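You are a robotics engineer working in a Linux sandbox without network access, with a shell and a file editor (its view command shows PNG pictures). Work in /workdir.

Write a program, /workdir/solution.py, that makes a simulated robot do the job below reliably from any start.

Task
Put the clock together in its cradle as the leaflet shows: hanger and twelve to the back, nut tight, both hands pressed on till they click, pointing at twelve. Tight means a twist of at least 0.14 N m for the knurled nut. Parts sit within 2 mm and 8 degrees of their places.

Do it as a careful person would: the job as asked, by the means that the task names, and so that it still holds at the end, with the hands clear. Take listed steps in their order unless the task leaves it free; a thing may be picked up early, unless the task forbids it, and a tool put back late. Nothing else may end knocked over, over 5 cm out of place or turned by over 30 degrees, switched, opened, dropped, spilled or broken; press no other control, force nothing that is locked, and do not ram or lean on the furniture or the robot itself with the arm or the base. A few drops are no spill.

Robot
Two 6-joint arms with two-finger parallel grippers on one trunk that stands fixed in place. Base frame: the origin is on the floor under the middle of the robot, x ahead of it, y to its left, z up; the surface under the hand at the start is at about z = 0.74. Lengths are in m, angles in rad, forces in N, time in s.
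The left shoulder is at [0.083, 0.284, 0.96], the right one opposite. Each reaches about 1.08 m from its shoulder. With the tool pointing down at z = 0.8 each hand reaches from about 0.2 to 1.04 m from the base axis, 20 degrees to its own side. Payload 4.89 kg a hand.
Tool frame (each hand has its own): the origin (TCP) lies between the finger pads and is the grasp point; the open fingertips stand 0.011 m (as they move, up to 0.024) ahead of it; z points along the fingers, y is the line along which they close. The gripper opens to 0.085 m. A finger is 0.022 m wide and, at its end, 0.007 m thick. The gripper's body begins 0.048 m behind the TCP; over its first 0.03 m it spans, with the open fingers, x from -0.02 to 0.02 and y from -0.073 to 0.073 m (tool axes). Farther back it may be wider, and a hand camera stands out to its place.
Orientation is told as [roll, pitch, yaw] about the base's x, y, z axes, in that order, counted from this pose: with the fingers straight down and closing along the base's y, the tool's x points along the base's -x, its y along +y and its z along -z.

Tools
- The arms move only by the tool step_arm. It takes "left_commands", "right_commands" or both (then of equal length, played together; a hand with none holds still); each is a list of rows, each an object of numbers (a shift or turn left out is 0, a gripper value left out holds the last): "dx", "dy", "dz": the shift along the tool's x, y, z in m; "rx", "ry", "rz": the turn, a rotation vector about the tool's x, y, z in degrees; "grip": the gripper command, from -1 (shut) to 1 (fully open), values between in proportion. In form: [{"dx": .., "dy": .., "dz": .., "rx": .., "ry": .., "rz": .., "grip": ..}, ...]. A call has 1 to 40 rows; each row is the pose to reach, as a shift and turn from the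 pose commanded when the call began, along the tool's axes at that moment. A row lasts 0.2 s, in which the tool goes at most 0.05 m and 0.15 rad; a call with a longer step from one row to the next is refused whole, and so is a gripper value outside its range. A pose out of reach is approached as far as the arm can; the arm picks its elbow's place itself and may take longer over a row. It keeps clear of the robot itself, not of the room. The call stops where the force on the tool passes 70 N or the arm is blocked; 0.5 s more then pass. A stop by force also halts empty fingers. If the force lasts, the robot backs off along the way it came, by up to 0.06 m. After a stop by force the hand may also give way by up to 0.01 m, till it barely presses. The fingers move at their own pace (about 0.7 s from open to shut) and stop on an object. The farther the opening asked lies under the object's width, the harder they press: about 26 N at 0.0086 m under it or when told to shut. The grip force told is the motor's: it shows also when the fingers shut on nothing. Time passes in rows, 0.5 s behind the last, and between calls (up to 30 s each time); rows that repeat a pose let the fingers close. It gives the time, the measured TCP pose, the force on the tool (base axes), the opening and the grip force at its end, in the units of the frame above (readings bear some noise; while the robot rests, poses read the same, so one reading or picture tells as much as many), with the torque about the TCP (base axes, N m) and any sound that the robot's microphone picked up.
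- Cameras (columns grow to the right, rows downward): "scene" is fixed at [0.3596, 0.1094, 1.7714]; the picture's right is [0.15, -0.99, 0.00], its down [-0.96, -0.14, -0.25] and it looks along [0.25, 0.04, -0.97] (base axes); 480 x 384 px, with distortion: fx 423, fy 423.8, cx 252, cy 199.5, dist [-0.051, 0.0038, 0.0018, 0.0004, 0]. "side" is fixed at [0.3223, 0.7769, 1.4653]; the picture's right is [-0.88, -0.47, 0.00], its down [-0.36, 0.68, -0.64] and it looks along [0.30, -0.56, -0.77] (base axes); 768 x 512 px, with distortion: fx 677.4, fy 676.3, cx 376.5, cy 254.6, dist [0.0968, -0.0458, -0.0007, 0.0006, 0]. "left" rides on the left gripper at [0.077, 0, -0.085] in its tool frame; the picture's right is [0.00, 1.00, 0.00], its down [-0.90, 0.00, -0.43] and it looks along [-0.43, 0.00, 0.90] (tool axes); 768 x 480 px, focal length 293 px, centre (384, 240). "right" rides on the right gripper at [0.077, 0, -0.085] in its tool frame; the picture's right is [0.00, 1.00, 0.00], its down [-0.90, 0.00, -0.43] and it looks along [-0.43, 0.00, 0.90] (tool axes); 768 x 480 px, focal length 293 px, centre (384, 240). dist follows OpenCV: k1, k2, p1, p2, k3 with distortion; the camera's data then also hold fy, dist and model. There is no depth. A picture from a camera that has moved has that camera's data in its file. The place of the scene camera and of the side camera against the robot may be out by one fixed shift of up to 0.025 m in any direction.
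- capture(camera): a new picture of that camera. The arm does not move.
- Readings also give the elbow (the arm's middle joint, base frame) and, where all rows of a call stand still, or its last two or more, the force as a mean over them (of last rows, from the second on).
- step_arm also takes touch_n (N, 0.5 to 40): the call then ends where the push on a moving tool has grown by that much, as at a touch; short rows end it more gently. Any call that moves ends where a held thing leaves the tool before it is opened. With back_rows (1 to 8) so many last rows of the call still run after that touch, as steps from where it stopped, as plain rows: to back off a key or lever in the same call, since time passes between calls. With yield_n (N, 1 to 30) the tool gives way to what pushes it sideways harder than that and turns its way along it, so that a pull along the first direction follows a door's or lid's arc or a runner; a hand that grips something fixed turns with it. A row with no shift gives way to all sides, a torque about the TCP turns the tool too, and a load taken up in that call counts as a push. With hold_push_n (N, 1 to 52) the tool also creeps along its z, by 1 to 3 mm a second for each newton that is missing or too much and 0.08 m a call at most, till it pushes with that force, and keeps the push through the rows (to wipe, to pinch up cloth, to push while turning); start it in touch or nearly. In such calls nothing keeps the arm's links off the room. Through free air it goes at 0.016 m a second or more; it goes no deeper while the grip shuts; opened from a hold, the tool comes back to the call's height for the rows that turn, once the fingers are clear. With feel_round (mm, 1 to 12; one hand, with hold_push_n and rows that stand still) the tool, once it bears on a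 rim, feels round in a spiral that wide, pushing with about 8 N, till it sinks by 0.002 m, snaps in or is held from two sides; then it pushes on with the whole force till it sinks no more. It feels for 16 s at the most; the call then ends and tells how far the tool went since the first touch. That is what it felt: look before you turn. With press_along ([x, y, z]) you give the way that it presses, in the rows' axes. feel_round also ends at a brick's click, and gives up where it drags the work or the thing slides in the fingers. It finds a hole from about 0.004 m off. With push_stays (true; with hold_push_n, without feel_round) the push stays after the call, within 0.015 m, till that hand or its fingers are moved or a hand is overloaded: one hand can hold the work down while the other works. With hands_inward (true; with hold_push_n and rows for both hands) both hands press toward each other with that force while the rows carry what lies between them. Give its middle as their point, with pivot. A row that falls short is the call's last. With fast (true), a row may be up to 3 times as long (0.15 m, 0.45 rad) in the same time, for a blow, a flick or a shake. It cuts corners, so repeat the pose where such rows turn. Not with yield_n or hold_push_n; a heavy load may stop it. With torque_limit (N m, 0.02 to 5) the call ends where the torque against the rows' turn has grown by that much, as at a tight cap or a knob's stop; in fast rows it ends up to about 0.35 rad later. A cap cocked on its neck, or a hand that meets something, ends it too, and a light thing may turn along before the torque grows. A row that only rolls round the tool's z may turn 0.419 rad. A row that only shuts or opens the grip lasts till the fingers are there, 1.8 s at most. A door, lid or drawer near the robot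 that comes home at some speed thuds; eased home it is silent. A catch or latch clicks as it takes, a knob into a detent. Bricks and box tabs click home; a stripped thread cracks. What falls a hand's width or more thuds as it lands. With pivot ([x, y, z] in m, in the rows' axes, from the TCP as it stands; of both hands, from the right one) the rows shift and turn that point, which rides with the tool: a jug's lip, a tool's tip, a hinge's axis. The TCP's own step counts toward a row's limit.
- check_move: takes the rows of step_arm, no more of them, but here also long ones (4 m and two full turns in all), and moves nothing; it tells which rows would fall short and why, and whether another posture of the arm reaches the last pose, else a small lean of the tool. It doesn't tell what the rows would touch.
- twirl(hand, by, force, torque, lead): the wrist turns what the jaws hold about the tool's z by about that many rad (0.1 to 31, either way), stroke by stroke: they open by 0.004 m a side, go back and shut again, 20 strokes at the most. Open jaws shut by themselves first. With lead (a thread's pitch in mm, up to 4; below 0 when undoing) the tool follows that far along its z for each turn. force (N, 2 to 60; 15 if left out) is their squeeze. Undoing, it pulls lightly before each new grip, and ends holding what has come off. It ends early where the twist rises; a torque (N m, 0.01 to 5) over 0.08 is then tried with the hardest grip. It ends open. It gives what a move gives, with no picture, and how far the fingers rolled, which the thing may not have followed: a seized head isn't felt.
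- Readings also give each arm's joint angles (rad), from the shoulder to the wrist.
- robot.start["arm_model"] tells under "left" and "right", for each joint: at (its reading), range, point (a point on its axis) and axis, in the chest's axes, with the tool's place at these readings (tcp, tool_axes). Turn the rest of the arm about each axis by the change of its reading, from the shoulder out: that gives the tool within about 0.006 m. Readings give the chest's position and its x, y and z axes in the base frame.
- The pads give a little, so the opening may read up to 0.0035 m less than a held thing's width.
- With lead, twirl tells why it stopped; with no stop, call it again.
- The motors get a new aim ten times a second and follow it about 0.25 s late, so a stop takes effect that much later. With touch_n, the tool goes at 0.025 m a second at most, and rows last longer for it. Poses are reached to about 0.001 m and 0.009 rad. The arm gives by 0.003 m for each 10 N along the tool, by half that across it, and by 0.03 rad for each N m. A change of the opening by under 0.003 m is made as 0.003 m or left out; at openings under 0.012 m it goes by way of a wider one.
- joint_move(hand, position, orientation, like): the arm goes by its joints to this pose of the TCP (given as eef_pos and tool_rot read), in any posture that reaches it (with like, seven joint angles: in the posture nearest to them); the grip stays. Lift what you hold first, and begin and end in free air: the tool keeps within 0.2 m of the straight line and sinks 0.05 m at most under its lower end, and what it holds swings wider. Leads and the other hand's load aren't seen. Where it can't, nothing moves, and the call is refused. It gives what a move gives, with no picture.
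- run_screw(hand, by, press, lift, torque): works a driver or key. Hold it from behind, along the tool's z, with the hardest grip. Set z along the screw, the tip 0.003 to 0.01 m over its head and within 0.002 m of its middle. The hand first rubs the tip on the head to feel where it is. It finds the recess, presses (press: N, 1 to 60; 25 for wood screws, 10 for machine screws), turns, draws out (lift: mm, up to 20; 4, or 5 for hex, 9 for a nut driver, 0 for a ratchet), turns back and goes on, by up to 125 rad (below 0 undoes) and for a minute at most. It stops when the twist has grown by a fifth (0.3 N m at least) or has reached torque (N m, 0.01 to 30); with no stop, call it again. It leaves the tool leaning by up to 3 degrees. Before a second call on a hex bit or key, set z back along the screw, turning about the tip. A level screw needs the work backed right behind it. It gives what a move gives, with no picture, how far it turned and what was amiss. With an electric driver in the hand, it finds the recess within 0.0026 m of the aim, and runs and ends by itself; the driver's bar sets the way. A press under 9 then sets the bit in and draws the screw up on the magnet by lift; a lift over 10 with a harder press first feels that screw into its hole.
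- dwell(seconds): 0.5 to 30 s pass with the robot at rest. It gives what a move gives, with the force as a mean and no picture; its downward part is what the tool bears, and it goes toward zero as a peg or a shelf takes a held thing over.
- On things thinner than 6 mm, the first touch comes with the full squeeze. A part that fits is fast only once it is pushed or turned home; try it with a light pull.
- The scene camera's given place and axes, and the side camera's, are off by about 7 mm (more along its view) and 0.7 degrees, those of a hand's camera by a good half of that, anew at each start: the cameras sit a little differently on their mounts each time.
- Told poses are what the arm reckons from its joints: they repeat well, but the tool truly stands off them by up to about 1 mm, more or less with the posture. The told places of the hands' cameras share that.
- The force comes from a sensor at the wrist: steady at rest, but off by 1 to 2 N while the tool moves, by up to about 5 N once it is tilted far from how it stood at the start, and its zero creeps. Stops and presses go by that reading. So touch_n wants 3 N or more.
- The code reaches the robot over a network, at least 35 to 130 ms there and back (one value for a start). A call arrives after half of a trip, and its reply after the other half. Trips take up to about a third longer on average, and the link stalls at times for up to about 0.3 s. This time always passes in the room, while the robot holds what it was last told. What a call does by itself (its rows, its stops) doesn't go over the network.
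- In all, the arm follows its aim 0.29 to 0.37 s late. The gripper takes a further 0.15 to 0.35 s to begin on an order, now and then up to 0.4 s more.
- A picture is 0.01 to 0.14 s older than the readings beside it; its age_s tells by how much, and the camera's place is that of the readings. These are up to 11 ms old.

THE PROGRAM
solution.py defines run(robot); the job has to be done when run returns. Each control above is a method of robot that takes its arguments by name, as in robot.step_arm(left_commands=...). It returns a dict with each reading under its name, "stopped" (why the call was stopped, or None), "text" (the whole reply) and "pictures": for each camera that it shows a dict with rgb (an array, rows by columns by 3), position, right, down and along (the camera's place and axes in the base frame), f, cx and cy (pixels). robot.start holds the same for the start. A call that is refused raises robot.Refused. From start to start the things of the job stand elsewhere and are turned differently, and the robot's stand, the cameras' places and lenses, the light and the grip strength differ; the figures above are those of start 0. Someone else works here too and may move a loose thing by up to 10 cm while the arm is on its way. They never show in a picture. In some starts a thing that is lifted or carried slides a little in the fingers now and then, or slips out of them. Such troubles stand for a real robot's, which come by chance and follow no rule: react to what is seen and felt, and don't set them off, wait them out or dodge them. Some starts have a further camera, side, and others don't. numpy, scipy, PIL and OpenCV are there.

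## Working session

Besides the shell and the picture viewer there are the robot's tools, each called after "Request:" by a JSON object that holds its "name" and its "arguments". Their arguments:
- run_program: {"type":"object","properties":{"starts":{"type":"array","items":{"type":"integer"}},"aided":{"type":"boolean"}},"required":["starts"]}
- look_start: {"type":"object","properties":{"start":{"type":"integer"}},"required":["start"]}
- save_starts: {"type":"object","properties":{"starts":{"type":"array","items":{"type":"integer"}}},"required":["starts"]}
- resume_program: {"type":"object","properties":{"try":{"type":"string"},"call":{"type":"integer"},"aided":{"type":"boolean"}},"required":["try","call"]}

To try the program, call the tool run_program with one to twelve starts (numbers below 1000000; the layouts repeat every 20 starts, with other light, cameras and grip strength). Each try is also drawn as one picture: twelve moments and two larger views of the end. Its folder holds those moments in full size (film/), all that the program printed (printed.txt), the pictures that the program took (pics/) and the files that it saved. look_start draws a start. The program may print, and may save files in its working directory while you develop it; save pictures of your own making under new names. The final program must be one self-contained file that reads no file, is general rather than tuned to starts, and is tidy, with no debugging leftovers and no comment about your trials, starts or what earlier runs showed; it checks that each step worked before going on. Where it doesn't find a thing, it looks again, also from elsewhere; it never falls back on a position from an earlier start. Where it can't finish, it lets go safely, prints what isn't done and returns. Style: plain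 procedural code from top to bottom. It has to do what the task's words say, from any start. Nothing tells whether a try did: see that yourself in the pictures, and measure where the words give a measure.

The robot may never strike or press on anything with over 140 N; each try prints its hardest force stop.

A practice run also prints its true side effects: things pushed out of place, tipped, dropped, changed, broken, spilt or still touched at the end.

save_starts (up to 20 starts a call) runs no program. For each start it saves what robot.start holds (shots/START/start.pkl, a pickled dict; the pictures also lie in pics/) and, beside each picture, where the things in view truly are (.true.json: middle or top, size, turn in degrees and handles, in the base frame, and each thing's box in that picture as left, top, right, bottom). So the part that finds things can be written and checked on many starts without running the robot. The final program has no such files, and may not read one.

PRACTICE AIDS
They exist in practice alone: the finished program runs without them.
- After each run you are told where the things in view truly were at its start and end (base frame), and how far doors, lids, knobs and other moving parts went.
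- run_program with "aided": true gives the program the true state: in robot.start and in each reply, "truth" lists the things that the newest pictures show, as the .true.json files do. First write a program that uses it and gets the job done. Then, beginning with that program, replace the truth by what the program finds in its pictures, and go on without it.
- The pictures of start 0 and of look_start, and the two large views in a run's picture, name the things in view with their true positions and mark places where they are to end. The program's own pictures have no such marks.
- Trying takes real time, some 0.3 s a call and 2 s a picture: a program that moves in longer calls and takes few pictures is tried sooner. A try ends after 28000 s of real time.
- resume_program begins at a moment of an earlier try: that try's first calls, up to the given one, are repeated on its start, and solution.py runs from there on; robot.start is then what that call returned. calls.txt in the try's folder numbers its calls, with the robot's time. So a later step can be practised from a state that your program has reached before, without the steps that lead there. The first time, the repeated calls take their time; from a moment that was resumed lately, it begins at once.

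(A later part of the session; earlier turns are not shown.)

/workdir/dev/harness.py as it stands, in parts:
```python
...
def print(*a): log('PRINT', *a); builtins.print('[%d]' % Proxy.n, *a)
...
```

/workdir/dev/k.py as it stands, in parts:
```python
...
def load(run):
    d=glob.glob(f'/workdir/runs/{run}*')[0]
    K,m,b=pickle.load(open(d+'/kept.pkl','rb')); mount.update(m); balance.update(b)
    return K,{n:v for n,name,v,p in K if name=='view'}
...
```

```bash
cd /workdir; for s in 61 62 63 64 65 66; do echo == $s; grep -E "INJECT|PRINT" runs/044_start$s/log.txt | cut -c1-150 | head -24; done
```

```text
== 61
[108] INJECT movement at [-107.  -106.7   71.6] lies [-128.1 -113.8  -40.8] 0
[108] PRINT With the movement: the right arm stopped: injected drop.
[161] PRINT With the rubber washer: the rubber washer has slipped out.
[191] INJECT rubber washer at [-142.2 -190.5   -3.5] lies [-143.2 -204.8  -47.9] 0
[191] PRINT With the rubber washer: the right arm stopped: injected drop.
[213] PRINT With the rubber washer: the rubber washer has slipped out.
[339] INJECT brass washer at [-20.5 -26.7  74. ] lies [-76.2 -95.8 -62.9] 0
[339] PRINT With the brass washer: the right arm stopped: injected drop.
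[414] INJECT nut at [-26.8 -23.5  82. ] lies [-103.2  -92.8  -59.9] 0
[414] PRINT With the nut: the right arm stopped: injected drop.
[494] INJECT hour hand at [ -55.2 -189.5    0.3] lies [ -51.2 -253.8  -52.9] 0
[494] PRINT With the hour hand: the right arm stopped: injected drop.
[534] PRINT With the hour hand: a pose is out of the right arm's reach.
[638] PRINT With the hour hand: the hour hand could not be gripped.
[732] PRINT With the hour hand: the hour hand could not be gripped.
[820] PRINT With the hour hand: the hour hand does not go down to its seat.
[882] PRINT With the hour hand: the hour hand does not go down to its seat.
[889] PRINT Not done: hour hand, minute hand (the hour hand could not be fitted).
== 62
[90] INJECT movement at [-83.6 -45.   71.6] lies [-108.5  -62.1  -40.2] 0
[90] PRINT With the movement: the right arm stopped: injected drop.
[151] INJECT rubber washer at [-1.5  0.9 75.3] lies [-13.2 -57.3 -54.2] 37
[151] PRINT With the rubber washer: the right arm stopped: injected drop.
[173] PRINT With the rubber washer: a pose is out of the right arm's reach.
[209] PRINT With the rubber washer: a pose is out of the right arm's reach.
[230] PRINT With the rubber washer: a pose is out of the right arm's reach.
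[263] PRINT With the rubber washer: a pose is out of the right arm's reach.
[284] PRINT With the rubber washer: a pose is out of the right arm's reach.
[290] PRINT Not done: rubber washer, dial, brass washer, nut, hour hand, minute hand (the rubber washer could not be fitted).
== 63
[84] PRINT With the movement: the movement has slipped out.
[118] INJECT movement at [ -8.8 -34.2  71. ] lies [-51.6 -87.5 -35.3] 90
[118] PRINT With the movement: the right arm stopped: injected drop.
[177] PRINT With the movement: the movement was not found.
[226] PRINT With the movement: the movement was not found.
[276] PRINT With the movement: the movement was not found.
[329] PRINT With the movement: the movement was not found.
[331] PRINT Not done: movement, rubber washer, dial, brass washer, nut, hour hand, minute hand (the movement could not be fitted).
== 64
[89] INJECT movement at [67.6 47.2 71.6] lies [ 82.9  53.8 -40.2] 0
[89] PRINT With the movement: the right arm stopped: injected drop.
[145] INJECT rubber washer at [-57.2 -88.6  75.9] lies [-109.9 -172.4  -48.3] 30
[145] PRINT With the rubber washer: the right arm stopped: injected drop.
[172] PRINT With the rubber washer: the right arm stopped: stopped in row 4 (right hand): the held thing left the tool; the commanded pose is now the 
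[284] INJECT brass washer at [ -63.5 -125.9   75.9] lies [ -93.9 -191.4  -54.3] 0
[284] PRINT With the brass washer: the right arm stopped: injected drop.
[313] PRINT With the brass washer: the right arm stopped: stopped in row 8 (right hand): the held thing left the tool; the commanded pose is now the m
[416] PRINT With the brass washer: the right arm stopped: stopped in row 5 (right hand): the arm was blocked (forearm on something outside); the comma
[533] PRINT With the brass washer: the brass washer could not be gripped.
[655] PRINT With the brass washer: the brass washer could not be gripped.
[710] PRINT With the brass washer: the right arm stopped: stopped in row 3 (right hand): the arm was blocked (forearm on something outside); the comma
[712] PRINT Not done: brass washer, nut, hour hand, minute hand (the brass washer could not be fitted).
== 65
[88] INJECT movement at [-51.3 -58.3  72. ] lies [ -92.6 -115.2  -39.5] 0
[88] PRINT With the movement: the right arm stopped: injected drop.
[149] INJECT rubber washer at [ -20.2 -190.1   -2.1] lies [  -9.7 -201.3  -49.7] 19
[149] PRINT With the rubber washer: the right arm stopped: injected drop.
[172] PRINT With the rubber washer: the rubber washer has slipped out.
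[324] INJECT brass washer at [ -25.9 -114.2   75.6] lies [ -44.7 -190.3  -53.7] 0
[324] PRINT With the brass washer: the right arm stopped: injected drop.
[366] PRINT With the brass washer: the right arm stopped: stopped in row 5 (right hand): the held thing left the tool; the commanded pose is now the m
[390] PRINT With the brass washer: the right arm stopped: stopped in row 11 (right hand): the held thing left the tool; the commanded pose is now the 
[428] INJECT nut at [-108.2 -227.2   -2. ] lies [-108.7 -351.3  -58.7] 0
[428] PRINT With the nut: the right arm stopped: injected drop.
[514] INJECT hour hand at [ 1.   0.4 81.4] lies [   3.3 -113.3  -59.7] 0
[514] PRINT With the hour hand: the right arm stopped: injected drop.
[609] INJECT minute hand at [ -20.3 -190.     1.7] lies [  50.3 -291.3  -51.7] 0
[609] PRINT With the minute hand: the right arm stopped: injected drop.
[674] PRINT The clock is put together.
== 66
[89] INJECT movement at [-26.5 -20.7  72.4] lies [-86.  -52.4 -39.9] 0
[89] PRINT With the movement: the right arm stopped: injected drop.
[150] INJECT rubber washer at [ -9.2 -75.9  74.7] lies [ -18.3 -190.2  -61.9] 0
[150] PRINT With the rubber washer: the right arm stopped: injected drop.
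[267] INJECT brass washer at [ -12.1 -114.    76.4] lies [ -17.3 -191.2  -61.9] 0
[267] PRINT With the brass washer: the right arm stopped: injected drop.
[327] PRINT With the nut: the right arm stopped: stopped in row 7 (right hand): the held thing left the tool; the commanded pose is now the measured o
[398] INJECT nut at [ -19.7 -189.6   -2.4] lies [  38.7 -264.2  -58.9] 0
[398] PRINT With the nut: the right arm stopped: injected drop.
[491] INJECT hour hand at [ -12.1 -113.5   81.1] lies [  -3.3 -194.2  -59.9] 0
[491] PRINT With the hour hand: the right arm stopped: injected drop.
[561] INJECT minute hand at [ -20.6 -189.7    1.9] lies [  97.7 -282.2  -51.9] 0
[561] PRINT With the minute hand: the right arm stopped: injected drop.
[682] PRINT The clock is put together.
```

```bash
cd /workdir; awk '$1>=800 && $1<=820' runs/044_start61/trace.txt | cut -c1-130; grep -E "w7\.[0-9] g[0-9]{2}" runs/042_start{45,49,50}/trace.txt | cut -c1-110 | grep -v touch | head -14; cat runs/042_start35/log.txt | grep -i "truth movement" | head -1;  python3 - <<'E'
import json,glob
f=sorted(glob.glob('/workdir/shots/0/pics/*scene.true.json'))
d=json.load(open(f[0]))
for x in (d if isinstance(d,list) else d.get('things',d)): print({k:v for k,v in x.items() if k not in ('box',)})
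E
```

```text
800 step_arm r t1559 p[635.7 120.1 877. ] r[ 0.3 -0.1 15.5] F[-1.5 -0.5  6.9] w14.1 g27 {'hold_push_n': 7.0, 'yield_n': 1.0} | 
801 step_arm r t1576 p[633.8 120.1 877.2] r[ 0.5 -0.1 15.7] F[ 0.4 -3.   7.6] w14.1 g26 {'hold_push_n': 7.0, 'feel_round': 2.5} | 
802 step_arm r t1577 p[632.5 121.2 885.4] r[ 0.   0.  15.2] F[-0.4 -0.3 -0.3] w14.1 g26  | 
803 step_arm r t1579 p[633.4 120.1 885.5] r[ 0.5 -0.1 15.7] F[-0.7 -0.6 -0.1] w14.1 g27  | 
805 step_arm r t1580 p[636.1 120.2 885.9] r[ 0.5 -0.1 15.7] F[-0.7 -0.9 -0.1] w14.1 g27  | 
807 step_arm r t1582 p[636.2 119.3 878.8] r[ 0.   0.1 15.7] F[-0.9 -1.3 -0.3] w14.1 g27  | 
808 step_arm r t1583 p[636.3 119.6 877.3] r[ 0.   0.1 15.7] F[-0.3 -1.4  1.5] w14.1 g27 {'touch_n': 4.0} | stopped in row 3 (right
809 step_arm r t1586 p[636.5 119.7 876.8] r[ 0.2  0.  15.7] F[-0.3 -1.7  7.3] w14.1 g27 {'hold_push_n': 7.0, 'yield_n': 1.0} | 
810 step_arm r t1603 p[640.1 116.9 871.6] r[ 0.3  0.  16.8] F[-1.9  0.2  7.2] w14.1 g27 {'hold_push_n': 7.0, 'feel_round': 2.5} | 
811 step_arm r t1604 p[640.6 115.5 885.6] r[ 0.3  0.  15.8] F[-1.1 -0.4 -0.7] w14.1 g27  | 
812 step_arm r t1605 p[639.6 116.3 885.7] r[ 0.3  0.  16.8] F[-0.2 -0.9  0. ] w14.1 g26  | 
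814 step_arm r t1607 p[635.4 119.7 885.8] r[-0.3  0.2 16.1] F[-0.1 -1.2 -0.4] w14.1 g27  | 
816 step_arm r t1609 p[635.5 120.1 879. ] r[-0.3  0.2 15.6] F[-0.8 -0.8 -0.4] w14.1 g27  | 
817 step_arm r t1610 p[635.5 120.  877.4] r[-0.2  0.2 15.6] F[-0.8 -0.1  0.3] w14.1 g27 {'touch_n': 4.0} | stopped in row 3 (right
818 step_arm r t1613 p[636.8 120.9 876.8] r[ 0.5 -0.5 15.7] F[-0.8 -1.4  7.3] w14.1 g27 {'hold_push_n': 7.0, 'yield_n': 1.0} | 
819 step_arm r t1630 p[636.3 123.1 877.1] r[ 0.5 -0.7 14.7] F[-0.8 -0.8  7.6] w14.1 g27 {'hold_push_n': 7.0, 'feel_round': 2.5} | 
820 step_arm r t1631 p[636.1 122.  886. ] r[ 0.1 -0.6 15.6] F[-0.7 -1.  -0.7] w14.1 g27  | 
runs/042_start45/trace.txt:82 step_arm r t136 p[ 631.5 -146.7  783.3] r[ 0.1  0.2 30. ] F[ 0.  -0.4  0.4] w7.5
runs/042_start45/trace.txt:83 step_arm r t138 p[ 631.6 -146.9  808. ] r[ 0.1  0.2 30. ] F[-0.1 -0.3 -0.4] w7.5
runs/042_start45/trace.txt:85 step_arm r t140 p[734.2 -30.5 875.3] r[ 0.1  0.  22.7] F[0.2 0.2 0. ] w7.5 g33  
runs/042_start45/trace.txt:87 step_arm r t142 p[734.1 -30.3 869.1] r[ 0.  -0.1 22.7] F[0.5 0.  0.4] w7.5 g32  
runs/042_start45/trace.txt:88 step_arm r t144 p[734.4 -30.4 845.4] r[ 0.   0.  22.7] F[-0.3 -0.2  0.6] w7.5 g3
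runs/042_start49/trace.txt:83 step_arm r t151 p[ 592.3 -160.7  782.7] r[  0.   -0.1 -15.2] F[ 0.4  0.1 -0.5] w
runs/042_start49/trace.txt:84 step_arm r t153 p[ 591.8 -160.8  807.8] r[  0.1   0.  -15.2] F[ 0.2 -0.1 -1.3] w
runs/042_start49/trace.txt:86 step_arm r t156 p[633.6 -30.2 874.4] r[ 0.1 -0.3 44.9] F[ 0.  -0.3 -1.5] w7.3 g4
runs/042_start49/trace.txt:88 step_arm r t158 p[634.1 -30.1 867.9] r[ 0.1  0.1 44.9] F[ 0.4 -0.1 -0.8] w7.3 g4
runs/042_start49/trace.txt:89 step_arm r t160 p[634.4 -30.4 844.7] r[ 0.1  0.1 45. ] F[ 0.  -0.4  0.7] w7.3 g4
runs/042_start50/trace.txt:83 step_arm r t143 p[ 729.8 -137.1  782. ] r[  0.1  -0.3 -40.1] F[-0.2 -0.2  0.6] w
runs/042_start50/trace.txt:84 step_arm r t145 p[ 730.  -137.1  807.2] r[ -0.1  -0.3 -40.1] F[-0.1  0.1 -0.7] w
runs/042_start50/trace.txt:86 step_arm r t150 p[684.9 -30.3 874.5] r[ 0.  -0.3 95. ] F[-0.3 -0.4 -0.6] w7.6 g4
runs/042_start50/trace.txt:87 step_arm r t151 p[685.  -30.2 874.4] r[-0.1 -0.2 94.9] F[-0.2  0.  -0.4] w7.6 g4
[80]       truth movement [743.  30. 763.] yaw -5.000 tilt 0 z [0.74, 0.786]
{'name': 'clock movement', 'centre': [0.551, 0.167, 0.763], 'size': [0.056, 0.078, 0.046], 'yaw': -178.0, 'tilt': 0, 'foot_top_z': [0.74, 0.786]}
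{'name': 'rubber washer', 'centre': [0.535, -0.165, 0.756], 'size': [0.026, 0.026, 0.002], 'yaw': -67.0, 'tilt': 0, 'foot_top_z': [0.755, 0.757]}
{'name': 'poured clock face', 'centre': [0.574, 0.388, 0.818], 'size': [0.18, 0.18, 0.006], 'yaw': -44.0, 'tilt': 0, 'foot_top_z': [0.815, 0.821]}
{'name': 'brass washer', 'centre': [0.556, -0.215, 0.756], 'size': [0.021, 0.021, 0.002], 'yaw': -67.0, 'tilt': 0, 'foot_top_z': [0.755, 0.757]}
{'name': 'knurled nut', 'centre': [0.595, -0.194, 0.752], 'size': [0.021, 0.021, 0.007], 'yaw': -148.0, 'tilt': 0, 'foot_top_z': [0.748, 0.755]}
{'name': 'hour hand', 'centre': [0.645, -0.146, 0.758], 'size': [0.014, 0.071, 0.006], 'yaw': -67.0, 'tilt': 0, 'foot_top_z': [0.755, 0.761]}
{'name': 'minute hand', 'centre': [0.678, -0.197, 0.758], 'size': [0.014, 0.093, 0.006], 'yaw': -67.0, 'tilt': 0, 'foot_top_z': [0.755, 0.761]}
{'name': 'dial rest', 'centre': [0.574, 0.388, 0.777], 'size': [0.07, 0.07, 0.075], 'yaw': -72.0, 'tilt': 0, 'foot_top_z': [0.74, 0.815]}
{'name': 'clock parts board', 'centre': [0.619, -0.189, 0.747], 'size': [0.17, 0.2, 0.015], 'yaw': -67.0, 'tilt': 0, 'foot_top_z': [0.74, 0.755]}
{'name': 'leaflet', 'centre': [0.905, 0.298, 0.873], 'size': [0.42, 0.193, 0.265], 'yaw': -100.0, 'tilt': 0, 'foot_top_z': [0.74, 1.005]}
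```

```bash
cd /workdir; awk '$1>=494 && $1<=800' runs/044_start61/trace.txt | grep -E "g(2|3|4)[0-9] " | cut -c1-110 | head -30; grep -nE "low look|at depth|in hand|drag|side" runs/044_start61/log.txt | awk -F'[][]' '$2>494 && $2<800' | cut -c1-140 | head -40
```

```text
495 step_arm r t1005 p[580.1 -69.9 804.3] r[-0.3  0.   9.5] F[-0.6 -0.8  0.1] w0.0 g20  | 
497 step_arm r t1008 p[579.4 -70.3 919.8] r[-0.3  0.   9.5] F[-1.5 -0.7 -0.4] w0.0 g21  | 
526 step_arm r t1052 p[ 567.6 -126.4  772.9] r[-0.2 -0.1 -8.7] F[-0.6 -0.7  1.7] w14.1 g26  | 
527 step_arm r t1054 p[ 567.2 -126.8  797.1] r[-0.1 -0.1 -8.7] F[-1.1 -1.  -2. ] w14.1 g27  | 
529 step_arm r t1056 p[567.3 -70.1 800.2] r[-0.1  0.  -8.7] F[-0.7 -1.3 -1.7] w14.1 g27  | 
530 step_arm r t1059 p[638.3 120.3 886.3] r[ 0.2  0.1 16.3] F[-1.2 -0.8  0.4] w14.1 g27  | 
531 step_arm r t1060 p[636.7 120.  884.1] r[ 0.2  0.1 16.3] F[-0.5 -0.8  1.2] w14.1 g27  | 
533 step_arm r t1062 p[637.  121.3 882.6] r[ 0.1 -0.1 17.9] F[-1.9  0.3  9.4] w14.1 g27  | 
534 step_arm r t1063 p[636.8 121.1 881.7] r[ 0.3 -0.4 17.9] F[-0.5  3.1 14.7] w14.1 g27  | 
535 step_arm r t1064 p[636.8 121.  881.6] r[ 0.3 -0.4 17.9] F[-0.6  3.  15.3] w14.1 g26  | 
536 step_arm r t1067 p[ 566.9 -129.9  811.8] r[-0.5 -0.5 -6.1] F[-1.  -0.8  0.3] w14.1 g27  | 
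537 step_arm r t1068 p[ 568.1 -126.8  817.7] r[ 0.1 -0.9 -6.1] F[-1.3 -1.4 -0.3] w14.1 g26  | 
538 step_arm r t1072 p[ 568.9 -126.9  774.5] r[ 0.1 -0.9 -6.1] F[-1.1 -0.4  0.6] w14.1 g26 {'touch_n': 4.0} | 
585 step_arm r t1154 p[ 581.7 -196.   781. ] r[ 13.3  56.5 -72.8] F[ 0.  -1.2  1. ] w0.0 g20  | 
586 step_arm r t1156 p[ 564.  -139.1  780.3] r[ 13.1  56.4 -73.4] F[ 0.3 -1.8  0.3] w0.0 g20  | 
587 step_arm r t1158 p[ 564.2 -139.2  769.3] r[ 13.2  56.5 -73.4] F[-0.1 -1.2  2.6] w0.0 g20 {'touch_n': 4.0} 
588 step_arm r t1161 p[ 610.1 -121.2  767.4] r[ 13.   56.4 -73.5] F[-1.2 -6.   4.6] w0.0 g20  | 
590 step_arm r t1167 p[ 603.4 -109.9  885.1] r[  0.    0.  -57.2] F[-0.3 -1.   0.7] w0.0 g20  | 
592 step_arm r t1171 p[ 604.8 -109.9  884.7] r[ 0.3  0.  57.4] F[-0.9 -0.7  0.6] w0.0 g20  | 
616 step_arm r t1215 p[ 600.8 -117.5  884.6] r[-0.3  0.1 57.1] F[-1.  -0.5  0.4] w0.0 g22  | 
617 step_arm r t1219 p[ 610.5 -169.6  920.2] r[  9.4  41.6 -38.7] F[-1.5 -0.7 -0.3] w0.0 g21  | 
618 step_arm r t1223 p[ 614.8 -188.1  780.8] r[ 13.1  56.7 -74. ] F[-0.7 -2.3  0.9] w0.0 g22  | 
619 step_arm r t1225 p[ 597.9 -131.4  780.8] r[ 13.2  57.1 -74.3] F[-0.3 -1.8  0.4] w0.0 g22  | 
620 step_arm r t1226 p[ 597.9 -131.4  769.3] r[ 13.2  57.2 -74.3] F[-0.7 -1.6  1.7] w0.0 g22 {'touch_n': 4.0} 
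622 step_arm r t1231 p[ 659.8 -170.5  780.6] r[ 13.2  57.1 -74.3] F[ 0.1 -2.1 -0.3] w0.0 g22  | 
623 step_arm r t1232 p[ 658.7 -179.7  784.3] r[ 12.2  56.3 -74.7] F[ 0.1 -1.1  0.3] w0.0 g22  | 
624 step_arm r t1237 p[ 638.6 -102.   884.7] r[ -0.1   0.  -57.5] F[-1.1 -1.1  0.3] w0.0 g21  | 
626 step_arm r t1241 p[ 637.9 -102.3  885.1] r[ 0.1 -0.1 57.1] F[-0.8 -1.1  0.2] w0.0 g21  | 
628 step_arm r t1243 p[ 616.5 -120.7  885.4] r[ 0.1 -0.1 57.1] F[-1.1 -0.5  0.3] w0.0 g22  | 
630 step_arm r t1247 p[ 616.6 -120.7  884.9] r[ -0.1  -0.1 -57.1] F[-1.  -1.2  0.6] w0.0 g22  | 
190:[523] low look [ 567.4 -126.7  754. ] yaw -23.2 tilt 0.0 0.671 yaw -8.779 lean 0.000
192:[525] at depth [ 0.2  0.2  0.3 -4.  -2.   1.2] 0.641
194:[527] side 0.751 0.724
195:[528] in hand hour hand [ 1.9  0.1 18.9] was [ 0.2 -0.2 18.9] [ 565.4 -126.5  778.2] yaw -24.3 tilt 1.6 support 0.757 0.783 slide 1.292
196:[528]       truth hour hand in hand [ 582. -134.  776.] yaw -24.000 tilt 2 z [0.772, 0.78]
198:[532] in hand hour hand [ 1.6  0.1 18.9] was [ 1.9  0.1 18.9] [635.1 119.7 865.2] yaw -0.9 tilt 0.8 support 0.711 0.700 slide 0.254
199:[532]       truth hour hand in hand [653. 120. 861.] yaw 1.000 tilt 7 z [0.854, 0.869]
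209:[564] low look [ 567.  -125.6  747.7] yaw -23.2 tilt 9.6 0.775 yaw -8.780 lean 0.000
211:[566] at depth [ 0.2 -0.   8.2  8.9  4.8  1.7] 0.780
214:[575] low look [ 566.9 -125.4  747.8] yaw -23.1 tilt 8.6 0.733 yaw -37.400 lean 0.000
216:[577] at depth [-0.7  0.4  7.   0.1  4.6 -0.2] 0.747
219:[582] drag [0.9 0.4 0. ] -73.184 0.020
221:[597] low look [ 601.1 -117.5  747.8] yaw -20.9 tilt 9.3 0.752 yaw -6.525 lean 0.000
223:[599] at depth [-0.3  0.1  8.2 17.   3.7 -0.7] 0.763
226:[608] low look [ 600.9 -117.5  747.9] yaw -20.7 tilt 9.0 0.742 yaw -35.184 lean 0.000
228:[610] at depth [-0.3  0.6  7.2  4.7 10.2  0.5] 0.770
231:[615] drag [0.9 0.4 0. ] -74.192 0.020
235:[635] low look [ 616.2 -120.4  747.8] yaw -19.6 tilt 9.1 0.734 yaw -5.144 lean 0.000
237:[637] at depth [-0.1  0.4  7.6  7.6  8.1  1.3] 0.771
246:[663] low look [ 615.9 -120.3  748.1] yaw -19.7 tilt 8.9 0.770 yaw -5.188 lean 0.000
248:[665] at depth [-0.5  0.2  7.3  2.1 10.8  3.2] 0.748
251:[674] low look [ 615.8 -120.3  748. ] yaw -19.1 tilt 9.4 0.739 yaw -33.689 lean 0.000
253:[676] at depth [-0.7 -0.1  7.2  8.2  7.6 -3.1] 0.740
256:[681] drag [1. 0. 0.] -74.778 0.020
258:[696] low look [ 662.1 -119.3  748.1] yaw -8.2 tilt 8.7 0.768 yaw 6.018 lean 0.000
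260:[698] at depth [-1.1 -0.3  8.2  1.1  9.7 -0.6] 0.770
263:[707] low look [ 661.9 -119.2  748.3] yaw -8.1 tilt 8.9 0.751 yaw -22.583 lean 0.000
265:[709] at depth [-0.4  0.3  7.7 10.  11.1  4.1] 0.716
268:[714] drag [1. 0. 0.] -69.463 0.020
270:[729] low look [ 708.7 -117.6  748.2] yaw -3.9 tilt 9.0 0.743 yaw 10.479 lean 0.000
272:[731] at depth [-0.9  1.4  8.2  1.3 13.1 -1. ] 0.749
280:[756] low look [ 708.9 -117.8  747.8] yaw -4.0 tilt 9.0 0.764 yaw 10.449 lean 0.000
282:[758] at depth [-0.7  1.4  8.9  3.4 12.4 -1.5] 0.767
285:[767] low look [ 708.7 -117.6  748.3] yaw -3.8 tilt 9.3 0.746 yaw -18.146 lean 0.000
287:[769] at depth [-0.8 -0.1  8.2  6.2  5.   2.6] 0.726
290:[774] drag [ 0.7 -0.7  0. ] -71.356 0.020
292:[789] low look [ 741.9 -149.5  747.5] yaw -25.8 tilt 9.9 0.771 yaw -11.409 lean 0.000
294:[791] at depth [ 0.1 -0.3  1.6  2.9  2.2 -0.4] 0.741
296:[793] side 0.705 0.629
297:[794] in hand hour hand [-0.7 -0.3 19.7] was [ 0.3  0.4 19.7] [ 742.7 -150.3  772.3] yaw -25.9 tilt 9.3 support 0.581 0.604 slide 0.991
```

```bash
cd /workdir; sed -n '292,330p' runs/044_start61/log.txt | grep -v step_arm | cut -c1-170; ls runs/044_start61
```

```text
[789] low look [ 741.9 -149.5  747.5] yaw -25.8 tilt 9.9 0.771 yaw -11.409 lean 0.000
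[789]       truth hour hand [ 759. -158.  747.] yaw -26.000 tilt 8 z [0.74, 0.754]
[791] at depth [ 0.1 -0.3  1.6  2.9  2.2 -0.4] 0.741
[791]       truth hour hand [ 759. -158.  747.] yaw -26.000 tilt 8 z [0.74, 0.754]
[793] side 0.705 0.629
[794] in hand hour hand [-0.7 -0.3 19.7] was [ 0.3  0.4 19.7] [ 742.7 -150.3  772.3] yaw -25.9 tilt 9.3 support 0.581 0.604 slide 0.991
[794]       truth hour hand in hand [ 759. -158.  772.] yaw -27.000 tilt 9 z [0.765, 0.779]
[797] in hand hour hand [-0.1 -0.  19.7] was [-0.7 -0.3 19.7] [634.5 120.  866.3] yaw 1.0 tilt 0.2 support 0.685 0.677 slide 0.550
[797]       truth hour hand in hand [653. 120. 863.] yaw 1.000 tilt 3 z [0.858, 0.868]
[799] lowered [ 0.3  0.3 14.7  2.   2.   4.8]
[800] pushed {'yield_n': 1.0} [ 0.6  0.4 14.3  5.  -2.   5.8]
[801] pushed {'feel_round': 2.5} [-1.3  0.4 14.5  9.  -1.   8.8]
[802] miss right [-1.3  1.1 -0.3 -9.   1.  -9. ]
[804] in hand hour hand [ 0.7  0.1 19.7] was [-0.1 -0.  19.7] [632.7 120.1 865.8] yaw 0.6 tilt 0.3 support 0.716 0.720 slide 0.669
[804]       truth hour hand in hand [652. 121. 861.] yaw 1.000 tilt 4 z [0.856, 0.867]
[806] in hand hour hand [ 0.6  0.1 19.7] was [ 0.7  0.1 19.7] [635.5 120.3 866.2] yaw 0.6 tilt 0.2 support 0.712 0.717 slide 0.056
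[806]       truth hour hand in hand [654. 121. 861.] yaw 1.000 tilt 4 z [0.856, 0.867]
[808] lowered [ 0.5 -0.3 14.6  0.   2.  -1.4]
[809] pushed {'yield_n': 1.0} [ 0.7 -0.2 14.1  3.   0.  -1.4]
[810] pushed {'feel_round': 2.5} [ 4.3 -3.   8.9  5.   0.  18.6]
[811] miss right [  0.5  -1.4  -0.1   0.    0.  -18. ]
[813] in hand hour hand [ 0.7  0.1 19.7] was [ 0.6  0.1 19.7] [638.9 116.3 866. ] yaw 1.5 tilt 0.2 support 0.707 0.697 slide 0.086
[813]       truth hour hand in hand [658. 117. 861.] yaw 2.000 tilt 4 z [0.856, 0.867]
[815] in hand hour hand [ 0.7  0.1 19.7] was [ 0.7  0.1 19.7] [634.6 119.5 866.1] yaw 1.1 tilt 0.9 support 0.736 0.698 slide 0.080
[815]       truth hour hand in hand [653. 120. 861.] yaw 1.000 tilt 4 z [0.856, 0.867]
[817] lowered [-0.4  0.1 14.7 -4.   3.  -2.8]
[818] pushed {'yield_n': 1.0} [ 0.9  1.  14.1  9.  -9.  -0.8]
[819] pushed {'feel_round': 2.5} [  0.4   3.2  14.4   9.  -12.  -17.8]
[820] PRINT With the hour hand: the hour hand does not go down to its seat.
[822] miss right [ 2.5  0.9  0.4  0.9  4.9 15.5]
[835] on seat hour hand [637.8 118.6 842.1] yaw -166.0 tilt 0.0 off [ 2.7 -1.1  0.4] support 0.378 colour -0.014
[835]       truth hour hand [ 759. -158.  747.] yaw -27.000 tilt 11 z [0.74, 0.755]
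[842] on seat hour hand [637.8 118.6 842.5] yaw -166.1 tilt 0.0 off [ 2.6 -1.1 -0.5] support 0.384 colour -0.016
[842]       truth hour hand [ 759. -158.  747.] yaw -27.000 tilt 11 z [0.74, 0.755]
[846] locate hour hand [ 742.6 -149.6  748.8] yaw -25.4 tilt 9.1
[850] low look [ 742.5 -149.4  748.3] yaw -25.6 tilt 11.5 0.758 yaw -11.099 lean 0.000
calls.txt
cp_brass_washer.pkl
cp_dial.pkl
cp_hour_hand.pkl
cp_movement.pkl
cp_nut.pkl
cp_rubber_washer.pkl
film
film.png
kept.pkl
log.txt
printed.txt
solution.py
trace.txt
```

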